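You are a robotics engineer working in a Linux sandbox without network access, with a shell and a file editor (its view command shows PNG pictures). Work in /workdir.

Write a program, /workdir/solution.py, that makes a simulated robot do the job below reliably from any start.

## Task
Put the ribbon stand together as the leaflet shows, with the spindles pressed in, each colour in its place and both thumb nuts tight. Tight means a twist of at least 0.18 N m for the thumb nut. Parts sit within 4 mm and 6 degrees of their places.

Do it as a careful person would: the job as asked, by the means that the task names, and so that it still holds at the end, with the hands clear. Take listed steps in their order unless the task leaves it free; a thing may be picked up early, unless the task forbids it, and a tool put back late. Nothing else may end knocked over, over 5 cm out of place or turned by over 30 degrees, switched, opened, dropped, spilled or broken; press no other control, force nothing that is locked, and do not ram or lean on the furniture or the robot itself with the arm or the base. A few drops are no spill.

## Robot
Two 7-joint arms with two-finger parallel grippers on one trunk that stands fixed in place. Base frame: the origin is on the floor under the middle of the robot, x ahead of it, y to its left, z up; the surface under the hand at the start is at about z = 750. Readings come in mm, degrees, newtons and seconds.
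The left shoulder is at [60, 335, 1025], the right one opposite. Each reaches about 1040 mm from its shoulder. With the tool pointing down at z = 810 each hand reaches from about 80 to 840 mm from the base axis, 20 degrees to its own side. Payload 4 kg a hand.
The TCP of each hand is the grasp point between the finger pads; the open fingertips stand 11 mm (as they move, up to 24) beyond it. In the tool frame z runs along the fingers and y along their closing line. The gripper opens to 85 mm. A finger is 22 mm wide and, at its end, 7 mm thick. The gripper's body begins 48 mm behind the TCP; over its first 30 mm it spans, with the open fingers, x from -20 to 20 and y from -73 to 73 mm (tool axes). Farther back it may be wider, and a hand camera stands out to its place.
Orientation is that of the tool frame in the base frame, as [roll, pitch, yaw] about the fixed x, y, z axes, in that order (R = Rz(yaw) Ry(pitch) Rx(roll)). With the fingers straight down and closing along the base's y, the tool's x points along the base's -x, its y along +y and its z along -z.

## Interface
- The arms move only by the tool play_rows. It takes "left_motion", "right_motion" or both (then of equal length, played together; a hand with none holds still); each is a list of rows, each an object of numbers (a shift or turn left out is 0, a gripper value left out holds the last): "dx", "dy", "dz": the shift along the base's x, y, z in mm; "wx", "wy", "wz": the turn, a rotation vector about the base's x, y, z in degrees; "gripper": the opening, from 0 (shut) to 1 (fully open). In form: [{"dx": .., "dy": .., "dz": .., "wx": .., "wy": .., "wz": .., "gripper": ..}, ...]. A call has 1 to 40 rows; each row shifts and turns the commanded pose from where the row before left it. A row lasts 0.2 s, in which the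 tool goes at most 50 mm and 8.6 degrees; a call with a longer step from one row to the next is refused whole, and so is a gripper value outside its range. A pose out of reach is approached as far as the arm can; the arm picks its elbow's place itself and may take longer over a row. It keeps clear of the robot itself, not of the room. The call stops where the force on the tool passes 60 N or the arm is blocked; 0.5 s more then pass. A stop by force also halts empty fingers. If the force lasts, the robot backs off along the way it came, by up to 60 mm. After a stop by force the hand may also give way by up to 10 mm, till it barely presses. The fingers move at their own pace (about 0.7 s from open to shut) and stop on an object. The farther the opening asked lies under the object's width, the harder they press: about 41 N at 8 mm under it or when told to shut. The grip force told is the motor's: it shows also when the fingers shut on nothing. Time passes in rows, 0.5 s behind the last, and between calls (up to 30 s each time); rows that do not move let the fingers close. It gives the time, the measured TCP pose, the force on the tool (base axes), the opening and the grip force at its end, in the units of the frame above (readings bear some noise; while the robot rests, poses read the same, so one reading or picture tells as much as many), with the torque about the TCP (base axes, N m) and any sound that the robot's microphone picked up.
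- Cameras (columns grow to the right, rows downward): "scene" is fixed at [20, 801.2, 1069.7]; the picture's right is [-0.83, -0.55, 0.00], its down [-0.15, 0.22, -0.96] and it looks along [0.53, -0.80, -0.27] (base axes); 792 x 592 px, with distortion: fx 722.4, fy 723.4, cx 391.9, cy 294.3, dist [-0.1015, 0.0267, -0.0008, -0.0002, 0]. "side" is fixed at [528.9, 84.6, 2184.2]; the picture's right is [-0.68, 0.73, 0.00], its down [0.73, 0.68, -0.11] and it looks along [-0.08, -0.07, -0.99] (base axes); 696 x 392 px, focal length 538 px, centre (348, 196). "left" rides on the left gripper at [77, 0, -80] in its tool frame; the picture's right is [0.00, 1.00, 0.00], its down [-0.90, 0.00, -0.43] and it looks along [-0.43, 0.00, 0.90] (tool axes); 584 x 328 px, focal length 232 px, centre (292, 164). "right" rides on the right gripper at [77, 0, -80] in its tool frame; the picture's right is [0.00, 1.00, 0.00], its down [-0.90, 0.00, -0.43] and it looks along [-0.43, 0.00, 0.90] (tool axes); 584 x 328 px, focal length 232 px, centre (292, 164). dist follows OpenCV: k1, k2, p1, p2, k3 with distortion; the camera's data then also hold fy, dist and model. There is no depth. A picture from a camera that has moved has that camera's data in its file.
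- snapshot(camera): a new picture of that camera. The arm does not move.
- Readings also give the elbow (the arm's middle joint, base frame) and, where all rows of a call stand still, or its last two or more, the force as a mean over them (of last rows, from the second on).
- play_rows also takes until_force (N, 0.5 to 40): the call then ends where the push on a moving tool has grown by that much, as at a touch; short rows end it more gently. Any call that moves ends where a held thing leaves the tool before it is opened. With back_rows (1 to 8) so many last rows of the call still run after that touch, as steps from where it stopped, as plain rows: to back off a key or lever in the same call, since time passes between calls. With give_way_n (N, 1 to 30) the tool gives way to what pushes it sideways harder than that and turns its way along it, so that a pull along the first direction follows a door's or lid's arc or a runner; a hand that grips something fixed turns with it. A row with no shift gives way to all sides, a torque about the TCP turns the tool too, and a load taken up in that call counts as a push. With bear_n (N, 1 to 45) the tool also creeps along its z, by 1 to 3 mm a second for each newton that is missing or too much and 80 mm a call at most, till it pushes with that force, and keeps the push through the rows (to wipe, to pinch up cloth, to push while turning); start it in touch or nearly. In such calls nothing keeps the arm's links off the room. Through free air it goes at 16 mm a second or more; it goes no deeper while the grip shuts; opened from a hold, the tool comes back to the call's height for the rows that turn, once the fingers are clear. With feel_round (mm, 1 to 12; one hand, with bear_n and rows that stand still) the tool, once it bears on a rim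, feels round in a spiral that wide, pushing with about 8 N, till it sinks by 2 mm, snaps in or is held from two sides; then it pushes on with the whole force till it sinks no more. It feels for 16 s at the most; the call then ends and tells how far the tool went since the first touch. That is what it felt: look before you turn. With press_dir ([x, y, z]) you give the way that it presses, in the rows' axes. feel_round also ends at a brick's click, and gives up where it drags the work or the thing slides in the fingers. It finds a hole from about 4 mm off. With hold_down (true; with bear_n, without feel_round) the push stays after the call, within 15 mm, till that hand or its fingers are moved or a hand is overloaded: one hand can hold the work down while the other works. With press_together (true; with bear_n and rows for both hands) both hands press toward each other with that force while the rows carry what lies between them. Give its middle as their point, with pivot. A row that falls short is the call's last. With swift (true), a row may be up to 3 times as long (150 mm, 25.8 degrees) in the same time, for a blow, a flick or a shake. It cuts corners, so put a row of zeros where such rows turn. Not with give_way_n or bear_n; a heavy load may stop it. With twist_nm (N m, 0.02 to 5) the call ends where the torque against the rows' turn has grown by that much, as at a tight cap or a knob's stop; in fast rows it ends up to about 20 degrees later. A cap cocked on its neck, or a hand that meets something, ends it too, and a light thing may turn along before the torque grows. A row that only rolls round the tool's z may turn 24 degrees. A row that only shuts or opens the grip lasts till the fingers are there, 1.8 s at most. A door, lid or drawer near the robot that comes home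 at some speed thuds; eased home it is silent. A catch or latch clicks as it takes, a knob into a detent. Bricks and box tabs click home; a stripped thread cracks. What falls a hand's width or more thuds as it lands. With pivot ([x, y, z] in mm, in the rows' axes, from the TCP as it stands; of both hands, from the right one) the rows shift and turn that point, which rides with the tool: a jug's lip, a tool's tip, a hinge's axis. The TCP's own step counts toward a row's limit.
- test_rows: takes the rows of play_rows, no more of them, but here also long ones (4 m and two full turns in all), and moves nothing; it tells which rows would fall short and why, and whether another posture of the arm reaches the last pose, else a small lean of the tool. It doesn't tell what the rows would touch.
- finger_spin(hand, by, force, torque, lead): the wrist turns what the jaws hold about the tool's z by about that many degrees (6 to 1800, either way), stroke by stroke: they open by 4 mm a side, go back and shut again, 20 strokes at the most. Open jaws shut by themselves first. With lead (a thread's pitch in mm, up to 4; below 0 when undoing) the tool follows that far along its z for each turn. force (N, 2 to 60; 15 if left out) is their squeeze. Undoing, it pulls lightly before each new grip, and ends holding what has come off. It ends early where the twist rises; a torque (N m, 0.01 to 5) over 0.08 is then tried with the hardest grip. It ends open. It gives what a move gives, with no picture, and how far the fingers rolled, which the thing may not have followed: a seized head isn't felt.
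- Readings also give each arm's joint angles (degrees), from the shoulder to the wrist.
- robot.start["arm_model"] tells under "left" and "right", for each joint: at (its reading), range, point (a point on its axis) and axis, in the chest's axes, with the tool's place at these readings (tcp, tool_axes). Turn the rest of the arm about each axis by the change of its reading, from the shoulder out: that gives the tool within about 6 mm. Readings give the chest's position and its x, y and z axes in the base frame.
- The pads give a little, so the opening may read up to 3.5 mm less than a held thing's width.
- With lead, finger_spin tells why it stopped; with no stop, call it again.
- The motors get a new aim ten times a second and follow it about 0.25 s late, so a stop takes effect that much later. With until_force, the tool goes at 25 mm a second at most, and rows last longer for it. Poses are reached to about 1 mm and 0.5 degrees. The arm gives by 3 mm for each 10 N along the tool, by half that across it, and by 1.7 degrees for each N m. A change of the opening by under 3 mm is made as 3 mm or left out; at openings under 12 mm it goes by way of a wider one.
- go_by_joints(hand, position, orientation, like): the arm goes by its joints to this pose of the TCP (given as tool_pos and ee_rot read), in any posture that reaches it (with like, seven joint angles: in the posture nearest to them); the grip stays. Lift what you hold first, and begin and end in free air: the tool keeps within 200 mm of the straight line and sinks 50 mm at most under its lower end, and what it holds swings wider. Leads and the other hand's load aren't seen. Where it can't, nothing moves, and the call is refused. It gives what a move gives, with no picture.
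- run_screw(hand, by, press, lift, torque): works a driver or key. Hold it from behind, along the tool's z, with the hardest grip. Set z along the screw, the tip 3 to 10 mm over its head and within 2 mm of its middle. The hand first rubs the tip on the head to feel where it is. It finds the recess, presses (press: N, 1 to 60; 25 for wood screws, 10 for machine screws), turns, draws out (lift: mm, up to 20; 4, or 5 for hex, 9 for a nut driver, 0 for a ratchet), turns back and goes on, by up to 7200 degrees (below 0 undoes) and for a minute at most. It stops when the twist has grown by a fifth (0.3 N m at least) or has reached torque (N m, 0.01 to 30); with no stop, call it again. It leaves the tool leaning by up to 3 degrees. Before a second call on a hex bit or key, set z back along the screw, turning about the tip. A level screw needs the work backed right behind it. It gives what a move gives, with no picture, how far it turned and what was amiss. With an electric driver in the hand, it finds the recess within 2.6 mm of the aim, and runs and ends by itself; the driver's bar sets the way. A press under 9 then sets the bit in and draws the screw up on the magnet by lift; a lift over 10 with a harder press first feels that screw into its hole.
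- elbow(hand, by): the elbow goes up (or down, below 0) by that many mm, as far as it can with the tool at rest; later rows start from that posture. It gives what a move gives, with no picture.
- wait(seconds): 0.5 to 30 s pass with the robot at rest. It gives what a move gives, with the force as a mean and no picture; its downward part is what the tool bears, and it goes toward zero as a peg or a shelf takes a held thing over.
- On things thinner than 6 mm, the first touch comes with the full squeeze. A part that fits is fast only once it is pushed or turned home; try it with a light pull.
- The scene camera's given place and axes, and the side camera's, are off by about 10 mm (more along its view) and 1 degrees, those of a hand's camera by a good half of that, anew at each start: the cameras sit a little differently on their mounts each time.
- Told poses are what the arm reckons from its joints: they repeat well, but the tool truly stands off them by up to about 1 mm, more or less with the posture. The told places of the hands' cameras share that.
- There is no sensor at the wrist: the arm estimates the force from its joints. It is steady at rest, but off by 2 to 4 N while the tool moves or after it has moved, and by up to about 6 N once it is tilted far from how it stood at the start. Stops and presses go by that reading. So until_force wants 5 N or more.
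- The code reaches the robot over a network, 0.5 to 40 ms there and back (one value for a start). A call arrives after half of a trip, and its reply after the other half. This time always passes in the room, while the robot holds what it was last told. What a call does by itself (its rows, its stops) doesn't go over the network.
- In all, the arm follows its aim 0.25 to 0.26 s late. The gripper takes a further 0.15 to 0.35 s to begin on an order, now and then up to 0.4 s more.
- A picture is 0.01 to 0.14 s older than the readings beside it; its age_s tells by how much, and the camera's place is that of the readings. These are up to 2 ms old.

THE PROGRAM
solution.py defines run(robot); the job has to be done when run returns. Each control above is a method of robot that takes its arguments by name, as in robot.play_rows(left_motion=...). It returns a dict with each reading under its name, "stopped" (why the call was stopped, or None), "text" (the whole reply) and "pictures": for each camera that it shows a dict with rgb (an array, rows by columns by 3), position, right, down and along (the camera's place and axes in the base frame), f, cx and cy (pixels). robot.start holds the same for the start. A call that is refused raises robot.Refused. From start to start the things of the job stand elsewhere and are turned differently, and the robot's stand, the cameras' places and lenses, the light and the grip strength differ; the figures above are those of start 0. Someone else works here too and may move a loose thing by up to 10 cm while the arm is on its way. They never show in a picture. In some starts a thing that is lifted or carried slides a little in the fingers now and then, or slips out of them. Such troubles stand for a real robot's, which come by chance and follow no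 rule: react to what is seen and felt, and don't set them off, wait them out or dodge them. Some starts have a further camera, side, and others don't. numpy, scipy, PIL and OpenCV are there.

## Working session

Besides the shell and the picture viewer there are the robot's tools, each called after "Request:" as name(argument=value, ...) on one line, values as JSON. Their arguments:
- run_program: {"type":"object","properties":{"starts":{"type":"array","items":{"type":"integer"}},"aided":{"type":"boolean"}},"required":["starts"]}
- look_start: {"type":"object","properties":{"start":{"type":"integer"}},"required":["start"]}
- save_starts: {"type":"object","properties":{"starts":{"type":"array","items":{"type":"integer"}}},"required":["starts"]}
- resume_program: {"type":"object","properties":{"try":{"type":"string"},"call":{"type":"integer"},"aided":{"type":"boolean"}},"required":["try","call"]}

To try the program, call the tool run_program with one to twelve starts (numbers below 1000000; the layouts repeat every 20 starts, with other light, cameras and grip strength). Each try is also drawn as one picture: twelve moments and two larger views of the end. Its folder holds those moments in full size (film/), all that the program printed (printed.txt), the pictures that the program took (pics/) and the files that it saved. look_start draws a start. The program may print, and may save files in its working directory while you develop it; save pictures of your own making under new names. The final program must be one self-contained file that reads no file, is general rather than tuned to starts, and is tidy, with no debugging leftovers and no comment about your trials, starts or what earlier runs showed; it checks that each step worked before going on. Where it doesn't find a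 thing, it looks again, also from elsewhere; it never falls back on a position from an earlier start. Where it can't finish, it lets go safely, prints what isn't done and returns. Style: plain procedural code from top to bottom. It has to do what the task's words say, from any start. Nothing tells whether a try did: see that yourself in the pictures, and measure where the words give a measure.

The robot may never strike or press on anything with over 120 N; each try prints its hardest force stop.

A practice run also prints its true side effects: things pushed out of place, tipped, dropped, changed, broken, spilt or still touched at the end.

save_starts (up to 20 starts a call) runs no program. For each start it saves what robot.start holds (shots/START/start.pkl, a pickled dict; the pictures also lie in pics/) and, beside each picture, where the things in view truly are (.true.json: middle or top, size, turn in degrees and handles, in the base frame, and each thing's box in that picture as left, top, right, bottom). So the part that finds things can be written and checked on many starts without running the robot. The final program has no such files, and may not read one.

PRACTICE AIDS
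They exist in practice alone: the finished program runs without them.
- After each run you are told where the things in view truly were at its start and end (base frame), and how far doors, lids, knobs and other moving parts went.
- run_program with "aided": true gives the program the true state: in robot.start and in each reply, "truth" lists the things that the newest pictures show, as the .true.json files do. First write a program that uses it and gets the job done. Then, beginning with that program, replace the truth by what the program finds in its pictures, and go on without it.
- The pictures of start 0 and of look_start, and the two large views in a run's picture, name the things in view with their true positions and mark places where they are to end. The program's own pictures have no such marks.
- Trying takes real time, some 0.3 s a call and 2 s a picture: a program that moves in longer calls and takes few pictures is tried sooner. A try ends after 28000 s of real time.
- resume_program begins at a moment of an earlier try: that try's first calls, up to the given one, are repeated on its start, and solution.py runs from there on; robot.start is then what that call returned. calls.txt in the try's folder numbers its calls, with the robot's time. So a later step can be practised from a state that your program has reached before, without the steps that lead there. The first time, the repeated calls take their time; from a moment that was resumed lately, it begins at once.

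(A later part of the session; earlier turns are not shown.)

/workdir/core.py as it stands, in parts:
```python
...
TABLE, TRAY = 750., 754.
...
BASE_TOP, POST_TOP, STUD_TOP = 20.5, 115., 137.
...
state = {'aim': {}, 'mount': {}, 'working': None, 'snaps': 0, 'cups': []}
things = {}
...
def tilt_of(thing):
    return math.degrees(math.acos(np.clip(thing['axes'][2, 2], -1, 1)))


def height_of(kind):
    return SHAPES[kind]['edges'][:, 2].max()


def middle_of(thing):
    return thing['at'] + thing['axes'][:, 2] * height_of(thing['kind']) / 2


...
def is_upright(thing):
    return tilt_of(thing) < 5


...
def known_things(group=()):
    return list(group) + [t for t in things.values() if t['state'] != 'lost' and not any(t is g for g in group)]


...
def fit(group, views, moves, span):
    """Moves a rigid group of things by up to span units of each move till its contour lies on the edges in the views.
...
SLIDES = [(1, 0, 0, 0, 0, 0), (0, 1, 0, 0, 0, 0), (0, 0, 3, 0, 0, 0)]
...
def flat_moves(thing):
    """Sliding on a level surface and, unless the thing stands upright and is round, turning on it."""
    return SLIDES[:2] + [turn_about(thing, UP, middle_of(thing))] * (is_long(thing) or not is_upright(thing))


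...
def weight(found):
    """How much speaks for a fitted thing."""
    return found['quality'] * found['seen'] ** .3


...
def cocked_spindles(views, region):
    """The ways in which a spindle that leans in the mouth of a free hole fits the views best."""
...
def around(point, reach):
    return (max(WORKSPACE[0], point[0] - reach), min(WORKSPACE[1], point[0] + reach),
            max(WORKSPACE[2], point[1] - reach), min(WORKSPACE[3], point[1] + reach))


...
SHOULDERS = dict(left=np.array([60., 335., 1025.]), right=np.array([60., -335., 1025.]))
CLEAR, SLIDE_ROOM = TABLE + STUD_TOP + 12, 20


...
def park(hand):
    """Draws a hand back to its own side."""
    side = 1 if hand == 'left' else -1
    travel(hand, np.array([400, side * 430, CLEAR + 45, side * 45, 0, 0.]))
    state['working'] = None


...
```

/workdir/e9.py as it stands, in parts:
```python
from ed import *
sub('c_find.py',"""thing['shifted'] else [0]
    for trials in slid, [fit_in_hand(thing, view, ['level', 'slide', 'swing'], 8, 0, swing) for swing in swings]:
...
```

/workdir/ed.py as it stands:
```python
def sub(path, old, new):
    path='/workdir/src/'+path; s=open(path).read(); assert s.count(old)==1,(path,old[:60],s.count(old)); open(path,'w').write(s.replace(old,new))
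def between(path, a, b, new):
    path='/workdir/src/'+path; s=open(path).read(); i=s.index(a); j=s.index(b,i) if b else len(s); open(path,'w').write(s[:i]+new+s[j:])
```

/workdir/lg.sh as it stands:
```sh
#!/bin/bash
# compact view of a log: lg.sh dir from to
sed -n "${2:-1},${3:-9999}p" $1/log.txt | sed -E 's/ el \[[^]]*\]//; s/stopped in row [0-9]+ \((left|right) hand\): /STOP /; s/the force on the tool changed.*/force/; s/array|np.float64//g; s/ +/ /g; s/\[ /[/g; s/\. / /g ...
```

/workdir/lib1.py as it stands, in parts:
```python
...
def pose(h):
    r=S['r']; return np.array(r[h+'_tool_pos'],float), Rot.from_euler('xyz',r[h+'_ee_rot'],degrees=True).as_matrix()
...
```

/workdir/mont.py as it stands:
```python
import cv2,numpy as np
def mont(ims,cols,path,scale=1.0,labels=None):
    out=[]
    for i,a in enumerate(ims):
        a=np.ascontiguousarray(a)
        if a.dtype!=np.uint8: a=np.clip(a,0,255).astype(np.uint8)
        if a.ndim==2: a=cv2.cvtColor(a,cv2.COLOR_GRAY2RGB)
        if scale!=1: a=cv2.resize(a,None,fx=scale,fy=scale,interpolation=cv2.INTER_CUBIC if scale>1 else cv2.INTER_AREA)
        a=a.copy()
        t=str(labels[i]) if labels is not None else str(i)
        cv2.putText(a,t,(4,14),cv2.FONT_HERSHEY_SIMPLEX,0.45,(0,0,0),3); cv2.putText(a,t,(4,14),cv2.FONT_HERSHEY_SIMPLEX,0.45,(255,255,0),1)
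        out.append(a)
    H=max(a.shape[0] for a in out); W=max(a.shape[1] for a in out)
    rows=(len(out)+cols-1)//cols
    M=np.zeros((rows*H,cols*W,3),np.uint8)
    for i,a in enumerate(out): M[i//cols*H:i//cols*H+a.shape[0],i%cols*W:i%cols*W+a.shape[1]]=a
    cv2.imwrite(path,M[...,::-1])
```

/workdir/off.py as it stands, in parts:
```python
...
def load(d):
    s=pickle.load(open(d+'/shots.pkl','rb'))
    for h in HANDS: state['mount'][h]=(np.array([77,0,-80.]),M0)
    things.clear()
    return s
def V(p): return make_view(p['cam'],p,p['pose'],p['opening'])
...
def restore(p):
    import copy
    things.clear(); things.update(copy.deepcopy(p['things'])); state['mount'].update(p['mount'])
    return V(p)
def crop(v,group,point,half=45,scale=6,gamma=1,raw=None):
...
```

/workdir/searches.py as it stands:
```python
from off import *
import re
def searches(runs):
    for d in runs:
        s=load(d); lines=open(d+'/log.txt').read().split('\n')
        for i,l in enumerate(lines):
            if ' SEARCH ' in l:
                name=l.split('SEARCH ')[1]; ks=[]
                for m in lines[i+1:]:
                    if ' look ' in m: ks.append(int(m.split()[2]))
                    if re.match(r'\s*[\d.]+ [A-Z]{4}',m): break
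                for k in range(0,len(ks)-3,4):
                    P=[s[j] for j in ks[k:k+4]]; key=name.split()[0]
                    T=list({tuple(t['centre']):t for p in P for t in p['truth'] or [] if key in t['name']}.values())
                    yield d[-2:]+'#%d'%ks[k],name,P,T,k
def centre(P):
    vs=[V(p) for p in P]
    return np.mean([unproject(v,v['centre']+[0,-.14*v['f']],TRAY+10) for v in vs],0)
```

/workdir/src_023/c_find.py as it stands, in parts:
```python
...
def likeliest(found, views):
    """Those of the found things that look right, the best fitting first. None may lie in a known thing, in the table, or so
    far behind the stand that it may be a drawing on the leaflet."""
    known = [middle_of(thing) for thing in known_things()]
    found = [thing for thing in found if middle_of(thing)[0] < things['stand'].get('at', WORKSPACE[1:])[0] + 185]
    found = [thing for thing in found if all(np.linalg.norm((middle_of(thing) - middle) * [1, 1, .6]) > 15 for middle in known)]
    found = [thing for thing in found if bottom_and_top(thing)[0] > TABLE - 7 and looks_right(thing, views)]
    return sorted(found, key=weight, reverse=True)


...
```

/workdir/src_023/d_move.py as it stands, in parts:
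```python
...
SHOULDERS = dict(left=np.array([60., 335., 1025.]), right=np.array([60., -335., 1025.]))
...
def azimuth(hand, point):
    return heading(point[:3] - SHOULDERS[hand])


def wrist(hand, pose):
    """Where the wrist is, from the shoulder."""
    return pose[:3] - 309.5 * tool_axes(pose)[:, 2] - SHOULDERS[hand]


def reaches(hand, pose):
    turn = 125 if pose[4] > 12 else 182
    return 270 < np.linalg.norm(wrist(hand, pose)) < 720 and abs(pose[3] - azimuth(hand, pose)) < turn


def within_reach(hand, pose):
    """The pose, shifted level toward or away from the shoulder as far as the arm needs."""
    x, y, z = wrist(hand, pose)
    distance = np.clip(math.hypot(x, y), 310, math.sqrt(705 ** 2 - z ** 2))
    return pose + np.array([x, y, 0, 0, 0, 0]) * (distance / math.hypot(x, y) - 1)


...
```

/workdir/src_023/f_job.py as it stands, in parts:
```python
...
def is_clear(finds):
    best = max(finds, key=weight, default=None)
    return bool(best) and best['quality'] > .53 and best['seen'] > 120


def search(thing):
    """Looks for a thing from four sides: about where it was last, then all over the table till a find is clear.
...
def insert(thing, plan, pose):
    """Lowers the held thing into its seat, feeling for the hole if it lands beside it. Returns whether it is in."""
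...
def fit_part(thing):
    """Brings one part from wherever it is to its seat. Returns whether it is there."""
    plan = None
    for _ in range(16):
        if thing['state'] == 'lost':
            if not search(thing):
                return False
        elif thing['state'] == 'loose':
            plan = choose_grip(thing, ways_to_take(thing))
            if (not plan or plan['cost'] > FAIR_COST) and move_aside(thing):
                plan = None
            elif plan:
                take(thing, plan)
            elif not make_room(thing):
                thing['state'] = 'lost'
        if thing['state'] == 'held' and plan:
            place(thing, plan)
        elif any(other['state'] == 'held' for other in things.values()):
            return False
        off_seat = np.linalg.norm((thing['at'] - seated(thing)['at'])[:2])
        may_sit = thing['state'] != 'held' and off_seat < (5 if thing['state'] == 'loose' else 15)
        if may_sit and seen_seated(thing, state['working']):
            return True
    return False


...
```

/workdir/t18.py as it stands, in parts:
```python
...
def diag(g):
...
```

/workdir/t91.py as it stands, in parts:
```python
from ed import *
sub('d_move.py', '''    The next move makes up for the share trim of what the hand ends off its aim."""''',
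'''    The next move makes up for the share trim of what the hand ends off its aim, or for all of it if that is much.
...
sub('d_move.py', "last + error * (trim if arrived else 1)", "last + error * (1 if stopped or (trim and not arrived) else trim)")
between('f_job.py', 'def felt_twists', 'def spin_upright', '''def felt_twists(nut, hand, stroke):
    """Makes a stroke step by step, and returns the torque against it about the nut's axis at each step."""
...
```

```bash
cd /workdir && cat > t95.py <<'EOF'
from off import *
import sys
def flipped(t):
    return dict(t, at=t['at']+t['axes'][:,2]*height_of('spindle'), axes=t['axes']@np.diag([1,-1,-1.]))
def refit(t,vs):
    t=dict(t); fit([t],vs,[np.r_[t['axes'][:,2],0,0,0]],14); t['quality'],t['seen']=fit([t],vs,flat_moves(t),3); return t
for d in sys.argv[1:]:
    s=load(d); prev=None
    for i,p in enumerate(s):
        if p['tag']!='take': prev=None; continue
        v=restore(p)
        L=[t for t in things.values() if t['kind']=='spindle' and t['state']=='loose' and not is_upright(t)]
        if not L: continue
        t=L[0]; T=[x for x in p['truth'] or [] if 'spindle' in x['name']]
        if not T: continue
        tr=min(T,key=lambda x:np.linalg.norm(middle_of(t)-x['centre']))
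        if np.linalg.norm(middle_of(t)-tr['centre'])>30 or p['pose'][2]<700: continue
        near=p['pose'][2]<900
        vs=[v]+([prev] if near and prev else []); prev=v
        t['state']='lost'
        a,b=refit(t,vs),refit(flipped(t),vs)
        print(d[5:],i,'near' if near else 'far ',f"tilt {tilt_of(t):.0f} true {tr['tilt']} same q{a['quality']:.2f} n{a['seen']} e{np.linalg.norm(middle_of(a)-tr['centre']):.0f} | flip q{b['quality']:.2f} n{b['seen']} e{np.linalg.norm(middle_of(b)-tr['centre']):.0f}",'<<<' if weight(b)>weight(a) else '',flush=True)
EOF
OMP_NUM_THREADS=1 timeout 550 python t95.py runs/023_start2* runs/021_start{81,82,88,96,99} 2>&1 | head -150
```

```text
023_start202 29 far  tilt 93 true 93 same q0.34 n112 e1 | flip q0.35 n108 e1 <<<
023_start202 30 near tilt 93 true 93 same q0.43 n241 e2 | flip q0.33 n217 e1 
023_start202 31 far  tilt 93 true 93 same q0.38 n120 e3 | flip q0.44 n118 e13 <<<
023_start202 32 near tilt 93 true 93 same q0.35 n229 e3 | flip q0.30 n234 e13 
023_start202 58 far  tilt 106 true 105 same q0.47 n120 e4 | flip q0.39 n118 e4 
023_start202 59 near tilt 106 true 105 same q0.35 n239 e3 | flip q0.28 n234 e17 
023_start202 60 far  tilt 93 true 93 same q0.43 n120 e3 | flip q0.46 n119 e5 <<<
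023_start202 61 near tilt 93 true 93 same q0.35 n230 e9 | flip q0.37 n235 e6 <<<
023_start203 33 far  tilt 93 true 93 same q0.45 n120 e9 | flip q0.46 n114 e9 
023_start203 34 near tilt 93 true 93 same q0.38 n236 e9 | flip q0.36 n228 e9 
023_start203 35 far  tilt 93 true 93 same q0.53 n120 e1 | flip q0.37 n118 e1 
023_start203 36 near tilt 93 true 93 same q0.52 n229 e1 | flip q0.33 n235 e1 
023_start203 47 far  tilt 92 true 93 same q0.56 n120 e1 | flip q0.49 n120 e8 
023_start203 48 near tilt 92 true 93 same q0.54 n237 e1 | flip q0.44 n238 e8 
023_start203 49 far  tilt 93 true 93 same q0.49 n120 e3 | flip q0.40 n115 e15 
023_start203 50 near tilt 93 true 93 same q0.51 n229 e0 | flip q0.34 n232 e4 
023_start207 39 far  tilt 93 true 93 same q0.44 n117 e12 | flip q0.46 n115 e6 <<<
023_start207 40 near tilt 93 true 93 same q0.37 n219 e10 | flip q0.41 n203 e11 <<<
023_start207 41 far  tilt 93 true 93 same q0.57 n120 e6 | flip q0.52 n102 e12 
023_start207 42 near tilt 93 true 93 same q0.43 n226 e6 | flip q0.41 n214 e5 
023_start207 47 far  tilt 98 true 98 same q0.57 n117 e3 | flip q0.40 n109 e10 
023_start207 48 near tilt 98 true 98 same q0.67 n229 e1 | flip q0.37 n221 e2 
023_start209 53 far  tilt 87 true 81 same q0.49 n118 e5 | flip q0.49 n105 e9 
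023_start209 54 near tilt 87 true 81 same q0.33 n217 e7 | flip q0.34 n198 e7 
023_start209 83 far  tilt 98 true 81 same q0.43 n117 e16 | flip q0.44 n112 e8 <<<
023_start209 84 near tilt 98 true 81 same q0.41 n226 e5 | flip q0.39 n234 e5 
023_start209 88 far  tilt 98 true 80 same q0.46 n120 e14 | flip q0.53 n113 e4 <<<
023_start209 89 near tilt 98 true 80 same q0.40 n214 e11 | flip q0.40 n232 e8 <<<
023_start209 90 far  tilt 98 true 80 same q0.51 n117 e11 | flip q0.49 n113 e8 
023_start209 91 near tilt 98 true 80 same q0.40 n211 e11 | flip q0.42 n234 e8 <<<
023_start210 36 far  tilt 90 true 93 same q0.00 n0 e2 | flip q0.00 n0 e2 
023_start210 41 far  tilt 92 true 93 same q0.00 n0 e4 | flip q0.00 n0 e4 
023_start210 46 far  tilt 96 true 93 same q0.43 n120 e4 | flip q0.44 n118 e4 <<<
023_start210 47 near tilt 96 true 93 same q0.52 n235 e4 | flip q0.42 n235 e3 
023_start210 48 far  tilt 93 true 93 same q0.53 n120 e11 | flip q0.46 n118 e10 
023_start210 49 near tilt 93 true 93 same q0.37 n208 e11 | flip q0.33 n237 e7 
023_start210 79 far  tilt 95 true 93 same q0.52 n120 e11 | flip q0.46 n115 e11 
023_start210 80 near tilt 95 true 93 same q0.40 n208 e11 | flip q0.40 n240 e7 <<<
023_start210 94 far  tilt 106 true 105 same q0.55 n115 e2 | flip q0.45 n120 e2 
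023_start210 95 near tilt 106 true 105 same q0.42 n230 e3 | flip q0.34 n231 e13 
023_start210 96 far  tilt 106 true 105 same q0.46 n115 e9 | flip q0.48 n120 e9 <<<
023_start210 97 near tilt 106 true 105 same q0.40 n222 e9 | flip q0.41 n233 e11 <<<
023_start210 98 far  tilt 93 true 93 same q0.47 n120 e4 | flip q0.41 n118 e3 
023_start210 99 near tilt 93 true 93 same q0.40 n230 e3 | flip q0.30 n235 e2 
023_start211 34 far  tilt 94 true 93 same q0.67 n120 e3 | flip q0.38 n101 e10 
023_start211 35 near tilt 94 true 93 same q0.50 n244 e3 | flip q0.40 n204 e5 
023_start211 36 far  tilt 93 true 93 same q0.56 n103 e4 | flip q0.49 n105 e6 
023_start211 37 near tilt 93 true 93 same q0.55 n185 e4 | flip q0.42 n176 e7 
023_start214 33 far  tilt 102 true 101 same q0.60 n111 e2 | flip q0.42 n115 e2 
023_start214 34 near tilt 102 true 101 same q0.46 n226 e3 | flip q0.37 n226 e3 
023_start214 35 far  tilt 93 true 93 same q0.46 n120 e2 | flip q0.38 n119 e4 
023_start214 36 near tilt 93 true 93 same q0.39 n230 e3 | flip q0.34 n232 e4 
023_start214 47 far  tilt 105 true 105 same q0.64 n119 e1 | flip q0.30 n118 e4 
023_start214 48 near tilt 105 true 105 same q0.56 n223 e1 | flip q0.30 n216 e4 
023_start214 49 far  tilt 93 true 93 same q0.39 n120 e4 | flip q0.37 n118 e5 
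023_start214 50 near tilt 93 true 93 same q0.28 n221 e7 | flip q0.28 n234 e5 <<<
023_start214 55 far  tilt 92 true 93 same q0.42 n120 e12 | flip q0.39 n120 e13 
023_start214 56 near tilt 92 true 93 same q0.31 n240 e5 | flip q0.30 n234 e16 
023_start214 61 far  tilt 92 true 93 same q0.44 n120 e5 | flip q0.40 n118 e6 
023_start214 62 near tilt 92 true 93 same q0.36 n237 e6 | flip q0.30 n242 e7 
023_start214 63 far  tilt 93 true 93 same q0.43 n120 e4 | flip q0.37 n118 e14 
023_start214 92 far  tilt 92 true 93 same q0.39 n120 e10 | flip q0.40 n118 e9 <<<
023_start214 93 near tilt 92 true 93 same q0.28 n229 e10 | flip q0.27 n234 e9 
023_start214 122 far  tilt 93 true 93 same q0.44 n120 e2 | flip q0.41 n118 e3 
023_start214 123 near tilt 93 true 93 same q0.36 n229 e3 | flip q0.36 n234 e4 
023_start215 42 far  tilt 95 true 97 same q0.58 n120 e1 | flip q0.37 n118 e4 
023_start215 43 near tilt 95 true 97 same q0.46 n238 e1 | flip q0.35 n242 e2 
023_start215 44 far  tilt 95 true 97 same q0.42 n120 e7 | flip q0.46 n113 e15 <<<
023_start215 45 near tilt 95 true 97 same q0.42 n236 e4 | flip q0.36 n242 e9 
023_start215 46 far  tilt 93 true 93 same q0.53 n120 e1 | flip q0.36 n118 e1 
023_start215 47 near tilt 93 true 93 same q0.50 n229 e1 | flip q0.31 n233 e1 
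023_start217 25 far  tilt 93 true 93 same q0.49 n120 e3 | flip q0.40 n109 e15 
023_start217 26 near tilt 93 true 93 same q0.30 n229 e10 | flip q0.32 n227 e6 <<<
023_start218 42 far  tilt 98 true 81 same q0.40 n114 e16 | flip q0.36 n120 e6 
023_start218 43 near tilt 98 true 81 same q0.37 n226 e16 | flip q0.32 n238 e7 
023_start218 44 far  tilt 98 true 80 same q0.38 n108 e24 | flip q0.37 n113 e12 <<<
023_start218 45 near tilt 98 true 80 same q0.40 n222 e19 | flip q0.33 n224 e12 
023_start218 46 far  tilt 93 true 93 same q0.44 n120 e16 | flip q0.36 n118 e16 
023_start218 47 near tilt 93 true 93 same q0.32 n229 e16 | flip q0.28 n234 e19 
023_start218 68 far  tilt 93 true 93 same q0.39 n121 e2 | flip q0.47 n118 e6 <<<
023_start218 69 near tilt 93 true 93 same q0.35 n238 e3 | flip q0.35 n231 e3 <<<
023_start218 70 far  tilt 93 true 93 same q0.42 n120 e5 | flip q0.38 n118 e12 
023_start218 71 near tilt 93 true 93 same q0.45 n229 e2 | flip q0.27 n236 e16 
021_start81 32 far  tilt 95 true 95 same q0.67 n120 e1 | flip q0.51 n118 e6 
021_start81 33 near tilt 95 true 95 same q0.63 n229 e1 | flip q0.45 n232 e5 
021_start81 44 far  tilt 93 true 93 same q0.64 n121 e1 | flip q0.39 n106 e6 
021_start81 45 near tilt 93 true 93 same q0.59 n244 e1 | flip q0.43 n228 e6 
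021_start81 46 far  tilt 93 true 81 same q0.67 n97 e9 | flip q0.52 n80 e15 
021_start81 47 near tilt 93 true 81 same q0.60 n178 e9 | flip q0.53 n135 e15 
021_start81 58 far  tilt 93 true 93 same q0.64 n120 e1 | flip q0.39 n108 e8 
021_start81 59 near tilt 93 true 93 same q0.65 n239 e1 | flip q0.48 n224 e1 
021_start81 60 far  tilt 93 true 93 same q0.57 n121 e1 | flip q0.45 n118 e6 
021_start81 61 near tilt 93 true 93 same q0.54 n241 e0 | flip q0.39 n234 e5 
021_start81 62 far  tilt 93 true 93 same q0.58 n120 e0 | flip q0.42 n119 e4 
021_start81 63 near tilt 93 true 93 same q0.52 n229 e1 | flip q0.33 n233 e2 
021_start82 22 far  tilt 92 true 93 same q0.69 n120 e2 | flip q0.50 n118 e2 
021_start82 23 near tilt 92 true 93 same q0.63 n242 e2 | flip q0.44 n224 e3 
021_start82 24 far  tilt 93 true 93 same q0.58 n120 e1 | flip q0.48 n118 e10 
021_start82 25 near tilt 93 true 93 same q0.59 n229 e0 | flip q0.38 n237 e10 
021_start82 34 far  tilt 109 true 110 same q0.58 n122 e1 | flip q0.41 n118 e3 
021_start82 35 near tilt 109 true 110 same q0.56 n246 e1 | flip q0.39 n236 e2 
021_start82 36 far  tilt 93 true 93 same q0.52 n120 e1 | flip q0.41 n118 e1 
021_start82 37 near tilt 93 true 93 same q0.53 n229 e1 | flip q0.32 n234 e3 
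021_start82 46 far  tilt 109 true 109 same q0.64 n122 e1 | flip q0.44 n118 e3 
021_start82 47 near tilt 109 true 109 same q0.63 n246 e1 | flip q0.39 n234 e3 
021_start82 48 far  tilt 93 true 93 same q0.49 n120 e1 | flip q0.43 n118 e1 
021_start82 49 near tilt 93 true 93 same q0.52 n230 e0 | flip q0.31 n234 e4 
021_start88 18 far  tilt 88 true 87 same q0.50 n118 e3 | flip q0.42 n121 e3 
021_start88 19 near tilt 88 true 87 same q0.39 n195 e5 | flip q0.35 n222 e5 
021_start88 20 far  tilt 88 true 87 same q0.51 n94 e9 | flip q0.43 n97 e10 
021_start88 21 near tilt 88 true 87 same q0.35 n189 e10 | flip q0.29 n188 e10 
021_start88 39 far  tilt 93 true 93 same q0.60 n118 e3 | flip q0.45 n110 e8 
021_start88 40 near tilt 93 true 93 same q0.65 n229 e1 | flip q0.37 n205 e11 
021_start88 46 far  tilt 93 true 93 same q0.75 n119 e1 | flip q0.41 n116 e8 
021_start88 47 near tilt 93 true 93 same q0.66 n228 e1 | flip q0.42 n231 e9 
021_start88 62 far  tilt 90 true 90 same q0.64 n119 e2 | flip q0.43 n113 e9 
021_start88 63 near tilt 90 true 90 same q0.62 n223 e2 | flip q0.41 n230 e8 
021_start96 36 far  tilt 90 true 90 same q0.77 n120 e2 | flip q0.48 n119 e4 
021_start96 37 near tilt 90 true 90 same q0.65 n227 e2 | flip q0.45 n231 e4 
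021_start99 18 far  tilt 92 true 93 same q0.55 n110 e14 | flip q0.46 n102 e13 
021_start99 19 far  tilt 92 true 93 same q0.47 n108 e14 | flip q0.56 n106 e14 <<<
021_start99 23 far  tilt 92 true 93 same q0.67 n119 e3 | flip q0.50 n117 e16 
021_start99 24 far  tilt 92 true 93 same q0.73 n116 e3 | flip q0.51 n115 e16 
021_start99 25 far  tilt 92 true 93 same q0.67 n117 e3 | flip q0.43 n114 e21 
021_start99 26 far  tilt 92 true 93 same q0.73 n116 e3 | flip q0.55 n109 e3 
021_start99 30 far  tilt 92 true 93 same q0.64 n118 e3 | flip q0.56 n108 e13 
021_start99 31 near tilt 92 true 93 same q0.49 n238 e14 | flip q0.47 n222 e13 
021_start99 32 far  tilt 92 true 93 same q0.58 n120 e13 | flip q0.59 n118 e14 <<<
021_start99 33 near tilt 92 true 93 same q0.54 n235 e13 | flip q0.48 n240 e14 
021_start99 34 far  tilt 92 true 93 same q0.67 n119 e3 | flip q0.51 n118 e16 
021_start99 35 near tilt 92 true 93 same q0.40 n217 e12 | flip q0.43 n217 e19 <<<
021_start99 36 far  tilt 93 true 98 same q0.63 n120 e5 | flip q0.38 n118 e14 
021_start99 37 near tilt 93 true 98 same q0.53 n228 e5 | flip q0.33 n234 e15 
021_start99 42 far  tilt 94 true 93 same q0.73 n120 e1 | flip q0.48 n118 e2 
021_start99 43 near tilt 94 true 93 same q0.73 n229 e2 | flip q0.41 n235 e5 
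```

```bash
cd /workdir && W=185 ./lg.sh runs/023_start210 398 446 | grep -v "look_round"; cat > t96.py <<'EOF'
from searches import *
d='runs/023_start210'
s=load(d); n0=next(i for i,p in enumerate(s) if p['tag']=='take')
for tag,name,P,T,k in searches([d]):
    if name!='spindle 2' or int(tag[3:])<104 or k: continue
    restore(P[0]); things[name]['state']='lost'; vs=[V(p) for p in P]; c=centre(P); reg=around(c,170)
    state['survey']=[V(p) for p in s[:n0]]
    F=sorted(cocked_spindles(vs,reg),key=weight,reverse=True)
    for x in F[:4]: print(tag,middle_of(x),tilt_of(x),x['quality'],x['seen'],fit([dict(x)], state['survey'], SLIDES[:2], 0))
    print(T)
    mont([crop(v,F[:1],np.array([606,100,820.]),half=70,scale=3) for v in vs],2) 
    break
EOF
cat mont.py; python t96.py
```

```text
 865.9 TAKE spindle 2 held
 868.3 move l [569.6 655.7 997.5 133.2 -34 -0 ] err [-0 -0 -0.2 -0.1 -0 -0 ] F [0.9, -0.7, 0.5] o 11.5 
 873.2 move l [577.4 92.6 990 9.6 15 0 ] err [1.1 0 -0.2 0.2 -0 -0 ] F [0.6, -0.4, 0.3] o 11.5 
 873.2 stand True [614.4 100.1 750 ] -0.15 q0.86 n483 vs truth [-0.6 0.1 0.5] tilt 0
 874.4 move l [577.9 92.6 1003.8 9.7 15 -0 ] err [0.6 0.3 -0.4 0.2 0 0 ] F [0.8, 0.1, 0.5] o 11.5 
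 877.1 move l [613.4 96.9 983.8 9.6 59 0 ] err [0.4 0.1 -0 -0.2 -0.3 0.2] F [-0.2, 0.1, 1.1] o 11.5 
 877.1 look 101 l line_up
 877.1 inhand spindle 2 True shift [-2.7 0.5 1.6] tilt 0.4 q0.29 n32 vs truth [-1.3 -0.3 -3.8] tilt 2
 877.1 stand True [614.7 100.3 750 ] -0.14 q0.85 n132 vs truth [-0.3 0.3 0.5] tilt 0
 879.5 move l [613.7 97.5 895.5 9.6 59 0 ] err [0.4 0.3 -0.6 -0.1 0.1 0 ] F [0.7, 0.3, 1.0] o 11.5 
 881.2 move l [613.7 97.5 870.5 9.6 59 0 ] err [0.1 -0.3 -0.2 -0.1 0.1 0 ] F [0.7, 0.7, 0.3] o 11.5 9 
 881.2 look 102 l line_up
 881.2 inhand spindle 2 True shift [-0.2 -0 0.1] tilt 0.1 q0.29 n41 vs truth [-1.1 -0.1 -3.3] tilt 3
 881.2 stand True [614.9 100.4 750 ] -0.12 q0.80 n296 vs truth [-0.1 0.4 0.5] tilt 0
 882.5 move l [613.9 97.6 870.4 9.6 59 0 ] err [0 -0.3 -0 -0.1 0.1 -0.1] F [0.6, 0.6, 0.3] o 11.5 
 883.6 move l [613.9 97.6 862.7 9.6 59 0 ] err [-0.4 0.8 -0.6 -0.1 0.1 0 ] F [0.8, 0.6, 1.1] o 11.5 9 
 885.0 move l [613.9 97.6 844.7 9.6 59 0 ] err [0.7 0.1 10.7 0.1 0.4 0.1] F [0.9, -0.1, 1.4] o 11.5 7 STOP force
 885.9 move l [614.6 97.7 858.4 9.7 59.4 0.1] err [-0.8 -0.1 0.1 0 -0.4 -0.2] F [0.4, 0.2, 0.0] o 11.5 
 887.7 move l [613.9 97.6 851.4 9.6 59 0 ] err [-0.5 0.1 4 0 0.3 -0.2] F [0.6, 0.5, 1.7] o 11.5 7 STOP force
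 904.8 bear l 20 {'feel_round': 7} None [608.2 98.3 852.4 12.1 59.8 -1.1] the left tool went since the first touch: [-5.4, 0.6, -2.7]
 907.3 bear l 26 {} None [610.3 98.2 850 12.4 61.2 -1.2] 
 909.9 bear l 32 {} None [611.4 98.3 844.1 12.4 61.7 -1.3] 
 912.4 bear l 38 {} None [608.2 95.7 815.5 12 61.2 -1.3] 
 914.1 fingers l 20 -> 20.7 Tz 0.16 
 916.0 move l [608.2 95.7 929 12 61.2 -1.3] err [-0.2 7.8 -19.1 0.5 -1.9 1 ] F [1.2, 1.2, 1.4] o 20.7 
 916.0 PLACE spindle 2 placed False
 916.9 move l [608 103.5 927 12.6 59.3 -0.3] err [0.2 0.1 0.2 0 0 0 ] F [2.6, 1.3, 1.0] o 20.7 
 918.7 move l [537 78.4 944 12.6 34 0 ] err [-0.1 -0.3 0.4 -0 0.1 0.1] F [0.4, 0.7, 1.1] o 84.9 
 918.7 stand True [614.5 100.2 750 ] -0.16 q0.79 n460 vs truth [-0.5 0.2 0.5] tilt 0
 921.0 move l [549.2 152.5 944 -32.4 34 0 ] err [-0.4 0 -0.4 -0 -0.1 0.1] F [0.1, -0.7, 0.6] o 84.9 
 921.0 stand True [614.6 100.1 750 ] -0.14 q0.82 n461 vs truth [-0.4 0.1 0.5] tilt 0
 923.7 move l [610.6 196 944 -77.4 34 0 ] err [-0 0.5 0.2 0.2 0 -0.1] F [-0.2, -2.2, 0.6] o 84.9 
 923.7 stand True [614.1 100.3 750 ] -0.11 q0.82 n377 vs truth [-0.9 0.3 0.5] tilt 0
 923.7 SEATED spindle 2 False lost q0.29 n312 vs truth [26.1 0.3 -3.5] tilt 30
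 923.7 SEARCH spindle 2
 925.9 move l [539.3 67.5 950 -47.3 15 0 ] err [-0.2 0.3 0.3 0.2 -0.1 0.2] F [0.1, -0.7, 1.4] o 84.9 
 927.9 move l [671.6 189.5 950 -47.3 15 0 ] err [0 0.7 -0.3 0.1 -0.1 0.2] F [0.4, -0.9, 0.5] o 84.9 
 930.2 move l [589.1 187.9 950 2.7 15 0 ] err [-0.1 0.1 -0.2 0 -0 -0 ] F [1.1, -1.1, 2.4] o 84.9 
 932.2 move l [597.6 8.1 950 2.7 15 0 ] err [0 -0.3 -0.1 0 -0 -0 ] F [0.4, -1.1, 1.4] o 84.9 
 932.2 fallen spindle []
 965.1 move l [564 400.1 950 -10.2 15 0 ] err [0.1 0.1 -0.1 -0.1 0.1 -0.1] F [-0.2, -1.2, 0.6] o 84.9 
import cv2,numpy as np
def mont(ims,cols,path,scale=1.0,labels=None):
    out=[]
    for i,a in enumerate(ims):
        a=np.ascontiguousarray(a)
        if a.dtype!=np.uint8: a=np.clip(a,0,255).astype(np.uint8)
        if a.ndim==2: a=cv2.cvtColor(a,cv2.COLOR_GRAY2RGB)
        if scale!=1: a=cv2.resize(a,None,fx=scale,fy=scale,interpolation=cv2.INTER_CUBIC if scale>1 else cv2.INTER_AREA)
        a=a.copy()
        t=str(labels[i]) if labels is not None else str(i)
        cv2.putText(a,t,(4,14),cv2.FONT_HERSHEY_SIMPLEX,0.45,(0,0,0),3); cv2.putText(a,t,(4,14),cv2.FONT_HERSHEY_SIMPLEX,0.45,(255,255,0),1)
        out.append(a)
    H=max(a.shape[0] for a in out); W=max(a.shape[1] for a in out)
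    rows=(len(out)+cols-1)//cols
    M=np.zeros((rows*H,cols*W,3),np.uint8)
    for i,a in enumerate(out): M[i//cols*H:i//cols*H+a.shape[0],i%cols*W:i%cols*W+a.shape[1]]=a
    cv2.imwrite(path,M[...,::-1])
10#106 [604.24 100.35 819.35] 29.703673840690733 0.7283090291072636 386 (0.1627987511061629, 227)
10#106 [604.25 100.35 819.36] 29.704099975674037 0.7288149040109252 384 (0.16213502993120454, 229)
10#106 [608.4   97.44 820.69] 24.079032179555533 0.47875703782778367 413 (0.15196246200790184, 216)
10#106 [607.65 101.75 820.08] 25.062851493298435 0.4405122763063618 409 (0.14077085673808265, 217)
[{'name': 'spindle', 'centre': [630.0, 505.0, 813.0], 'size': [22.0, 22.0, 119.0], 'yaw': -90.0, 'tilt': 0, 'foot_top_z': [754.0, 873.0]}, {'name': 'spindle', 'centre': [606.0, 100.0, 820.0], 'size': [22.0, 22.0, 119.0], 'yaw': 80.0, 'tilt': 30, 'foot_top_z': [762.0, 878.0]}, {'name': 'spindle', 'centre': [633.0, 182.0, 817.0], 'size': [22.0, 22.0, 119.0], 'yaw': -2.0, 'tilt': 0, 'foot_top_z': [757.0, 876.0]}]Traceback (most recent call last):
  File "/workdir/t96.py", line 11, in <module>
    mont([crop(v,F[:1],np.array([606,100,820.]),half=70,scale=3) for v in vs],2)
    ~~~~^^^^^^^^^^^^^^^^^^^^^^^^^^^^^^^^^^^^^^^^^^^^^^^^^^^^^^^^^^^^^^^^^^^^^^^^
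TypeError: mont() missing 1 required positional argument: 'path'
```

```bash
cd /workdir && cat > /tmp/e.py <<'EOF'
import sys; sys.path.insert(0,'/workdir')
from ed import *
sub('c_find.py',"""    known = [middle_of(thing) for thing in known_things()]
""","""    known = [middle_of(thing) for thing in known_things() if thing['kind'] != 'stand']
""")
sub('f_job.py',"""        may_sit = thing['state'] != 'held' and off_seat < (5 if thing['state'] == 'loose' else 15)
""","""        may_sit = off_seat < dict(placed=15, lost=15, loose=5 * is_upright(thing), held=0)[thing['state']]
""")
sub('f_job.py',"best['quality'] > .53 and","best['quality'] > .5 and")
between('d_move.py',"def reaches(","def within_reach(",'''def reaches(hand, pose):
    """Whether an arm can take a pose, and does so without crossing over to where the other one waits."""
    turn, from_shoulder = 125 if pose[4] > 12 else 182, wrist(hand, pose)
    crossing = max(-np.sign(SHOULDERS[hand][1]) * np.array([pose[1], SHOULDERS[hand][1] + from_shoulder[1]]))
    return 270 < np.linalg.norm(from_shoulder) < 720 and abs(pose[3] - azimuth(hand, pose)) < turn and crossing < 270


''')
EOF
python /tmp/e.py && ./build.sh && python - <<'EOF'
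import re,glob,numpy as np,core
# how far over did the working hand ever cross in the full runs?
for d in sorted(glob.glob('runs/020_*')):
    m={'l':-999,'r':-999}
    for l in open(d+'/log.txt'):
        g=re.search(r'move ([lr]) \[([^\]]*)\]',l)
        if g:
            p=np.array(g.group(2).split(),float); h={'l':'left','r':'right'}[g.group(1)]; s=-np.sign(core.SHOULDERS[h][1])
            m[g.group(1)]=max(m[g.group(1)],s*p[1],s*(core.wrist(h,p)+core.SHOULDERS[h])[1])
    print(d,{k:round(v) for k,v in m.items()})
EOF
```

```text
runs/020_start120 {'l': 134, 'r': 82}
runs/020_start121 {'l': 7, 'r': 172}
runs/020_start122 {'l': 83, 'r': 132}
runs/020_start124 {'l': 165, 'r': 145}
runs/020_start125 {'l': 133, 'r': 83}
runs/020_start126 {'l': 176, 'r': 130}
runs/020_start127 {'l': 131, 'r': 81}
runs/020_start128 {'l': 132, 'r': 180}
runs/020_start129 {'l': 129, 'r': 180}
runs/020_start131 {'l': 48, 'r': 234}
runs/020_start133 {'l': 177, 'r': 284}
runs/020_start136 {'l': 300, 'r': 96}
```

```bash
cd /workdir && python - <<'EOF'
import re,glob,numpy as np,core
for d in ['runs/020_start131','runs/020_start133','runs/020_start136']:
    last='';seen=set()
    for i,l in enumerate(open(d+'/log.txt')):
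        if re.match(r'\s*[\d.]+ [A-Z]{4}',l) and 'TWIST' not in l: last=l[:40]
        g=re.search(r'move ([lr]) \[([^\]]*)\]',l)
        if g:
            p=np.array(g.group(2).split(),float); h={'l':'left','r':'right'}[g.group(1)]; s=-np.sign(core.SHOULDERS[h][1])
            c=max(s*p[1],s*(core.wrist(h,p)+core.SHOULDERS[h])[1])
            if c>225 and (last,round(c/20)) not in seen: seen.add((last,round(c/20))); print(d[-3:],i,last.strip(),h,p,round(c),(core.wrist(h,p)+core.SHOULDERS[h]).round())
EOF
```

```text
131 276 330.6 PLAN green {'hand': 'right', 'of right [478.9 225.8 929.   45.2   8.    0. ] 226 [ 449.  195. 1235.]
131 285 343.1 TAKE green held right [478.9 225.8 954.   45.2   8.    0. ] 226 [ 449.  195. 1260.]
131 513 570.1 PLAN nut 1 {'hand': 'right', 'of right [627.3 233.5 929.   37.   34.    0. ] 234 [ 489.  129. 1186.]
131 522 582.7 TAKE nut 1 held right [627.  234.  947.4  37.   34.    0. ] 234 [ 489.  130. 1204.]
133 502 556.4 PLAN nut 1 {'hand': 'right', 'of right [627.9 283.  929.   39.4  34.    0. ] 283 [ 494.  173. 1186.]
133 511 573.9 TAKE nut 1 held right [6.278e+02 2.836e+02 9.476e+02 3.940e+01 3.400e+01 1.000e-01] 284 [ 494.  173. 1204.]
136 223 267.3 PLAN red {'hand': 'left', 'offse left [ 481.7 -256.4  934.   -45.6   24.     0. ] 256 [ 394. -166. 1217.]
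136 226 267.3 PLAN red {'hand': 'left', 'offse left [ 526.8 -299.5  929.   -45.6   24.     0. ] 300 [ 439. -210. 1212.]
136 235 280.1 TAKE red held left [ 526.8 -299.4  945.7  -45.6   24.     0. ] 299 [ 439. -209. 1228.]
```

```bash
cd /workdir && cat > /tmp/e.py <<'EOF'
import sys; sys.path.insert(0,'/workdir')
from ed import *
between('d_move.py',"def reaches(","def within_reach(",'''def reaches(hand, pose):
    """Whether an arm can take a pose and stay clear of the other one, which is parked."""
    turn, from_shoulder = 125 if pose[4] > 12 else 182, wrist(hand, pose)
    x, y, _ = np.array([pose[:3], SHOULDERS[hand] + from_shoulder]).T
    gap = np.hypot(x - PARK_X, np.maximum(0, PARK_Y + y * np.sign(SHOULDERS[hand][1]))).min()
    return 270 < np.linalg.norm(from_shoulder) < 720 and abs(pose[3] - azimuth(hand, pose)) < turn and gap > 180


''')
sub('d_move.py',"CLEAR, SLIDE_ROOM = TABLE + STUD_TOP + 12, 20\n","PARK_X, PARK_Y = 400, 430\nCLEAR, SLIDE_ROOM = TABLE + STUD_TOP + 12, 20\n")
sub('d_move.py',"np.array([400, side * 430, CLEAR + 45","np.array([PARK_X, side * PARK_Y, CLEAR + 45")
EOF
python /tmp/e.py && ./build.sh dev && python -c "
import core,numpy as np
for h,p in (('right',[358.8,493.2,903.7,102.8,56,0]),('right',[627.9,283,929,39.4,34,0]),('left',[526.8,-299.5,929,-45.6,24,0]),('left',[544,-476,800,-60,50,0])): print(core.reaches(h,np.array(p)))
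"; rm -rf src_024; cp -r src src_024
```

```text
False
True
True
False
```

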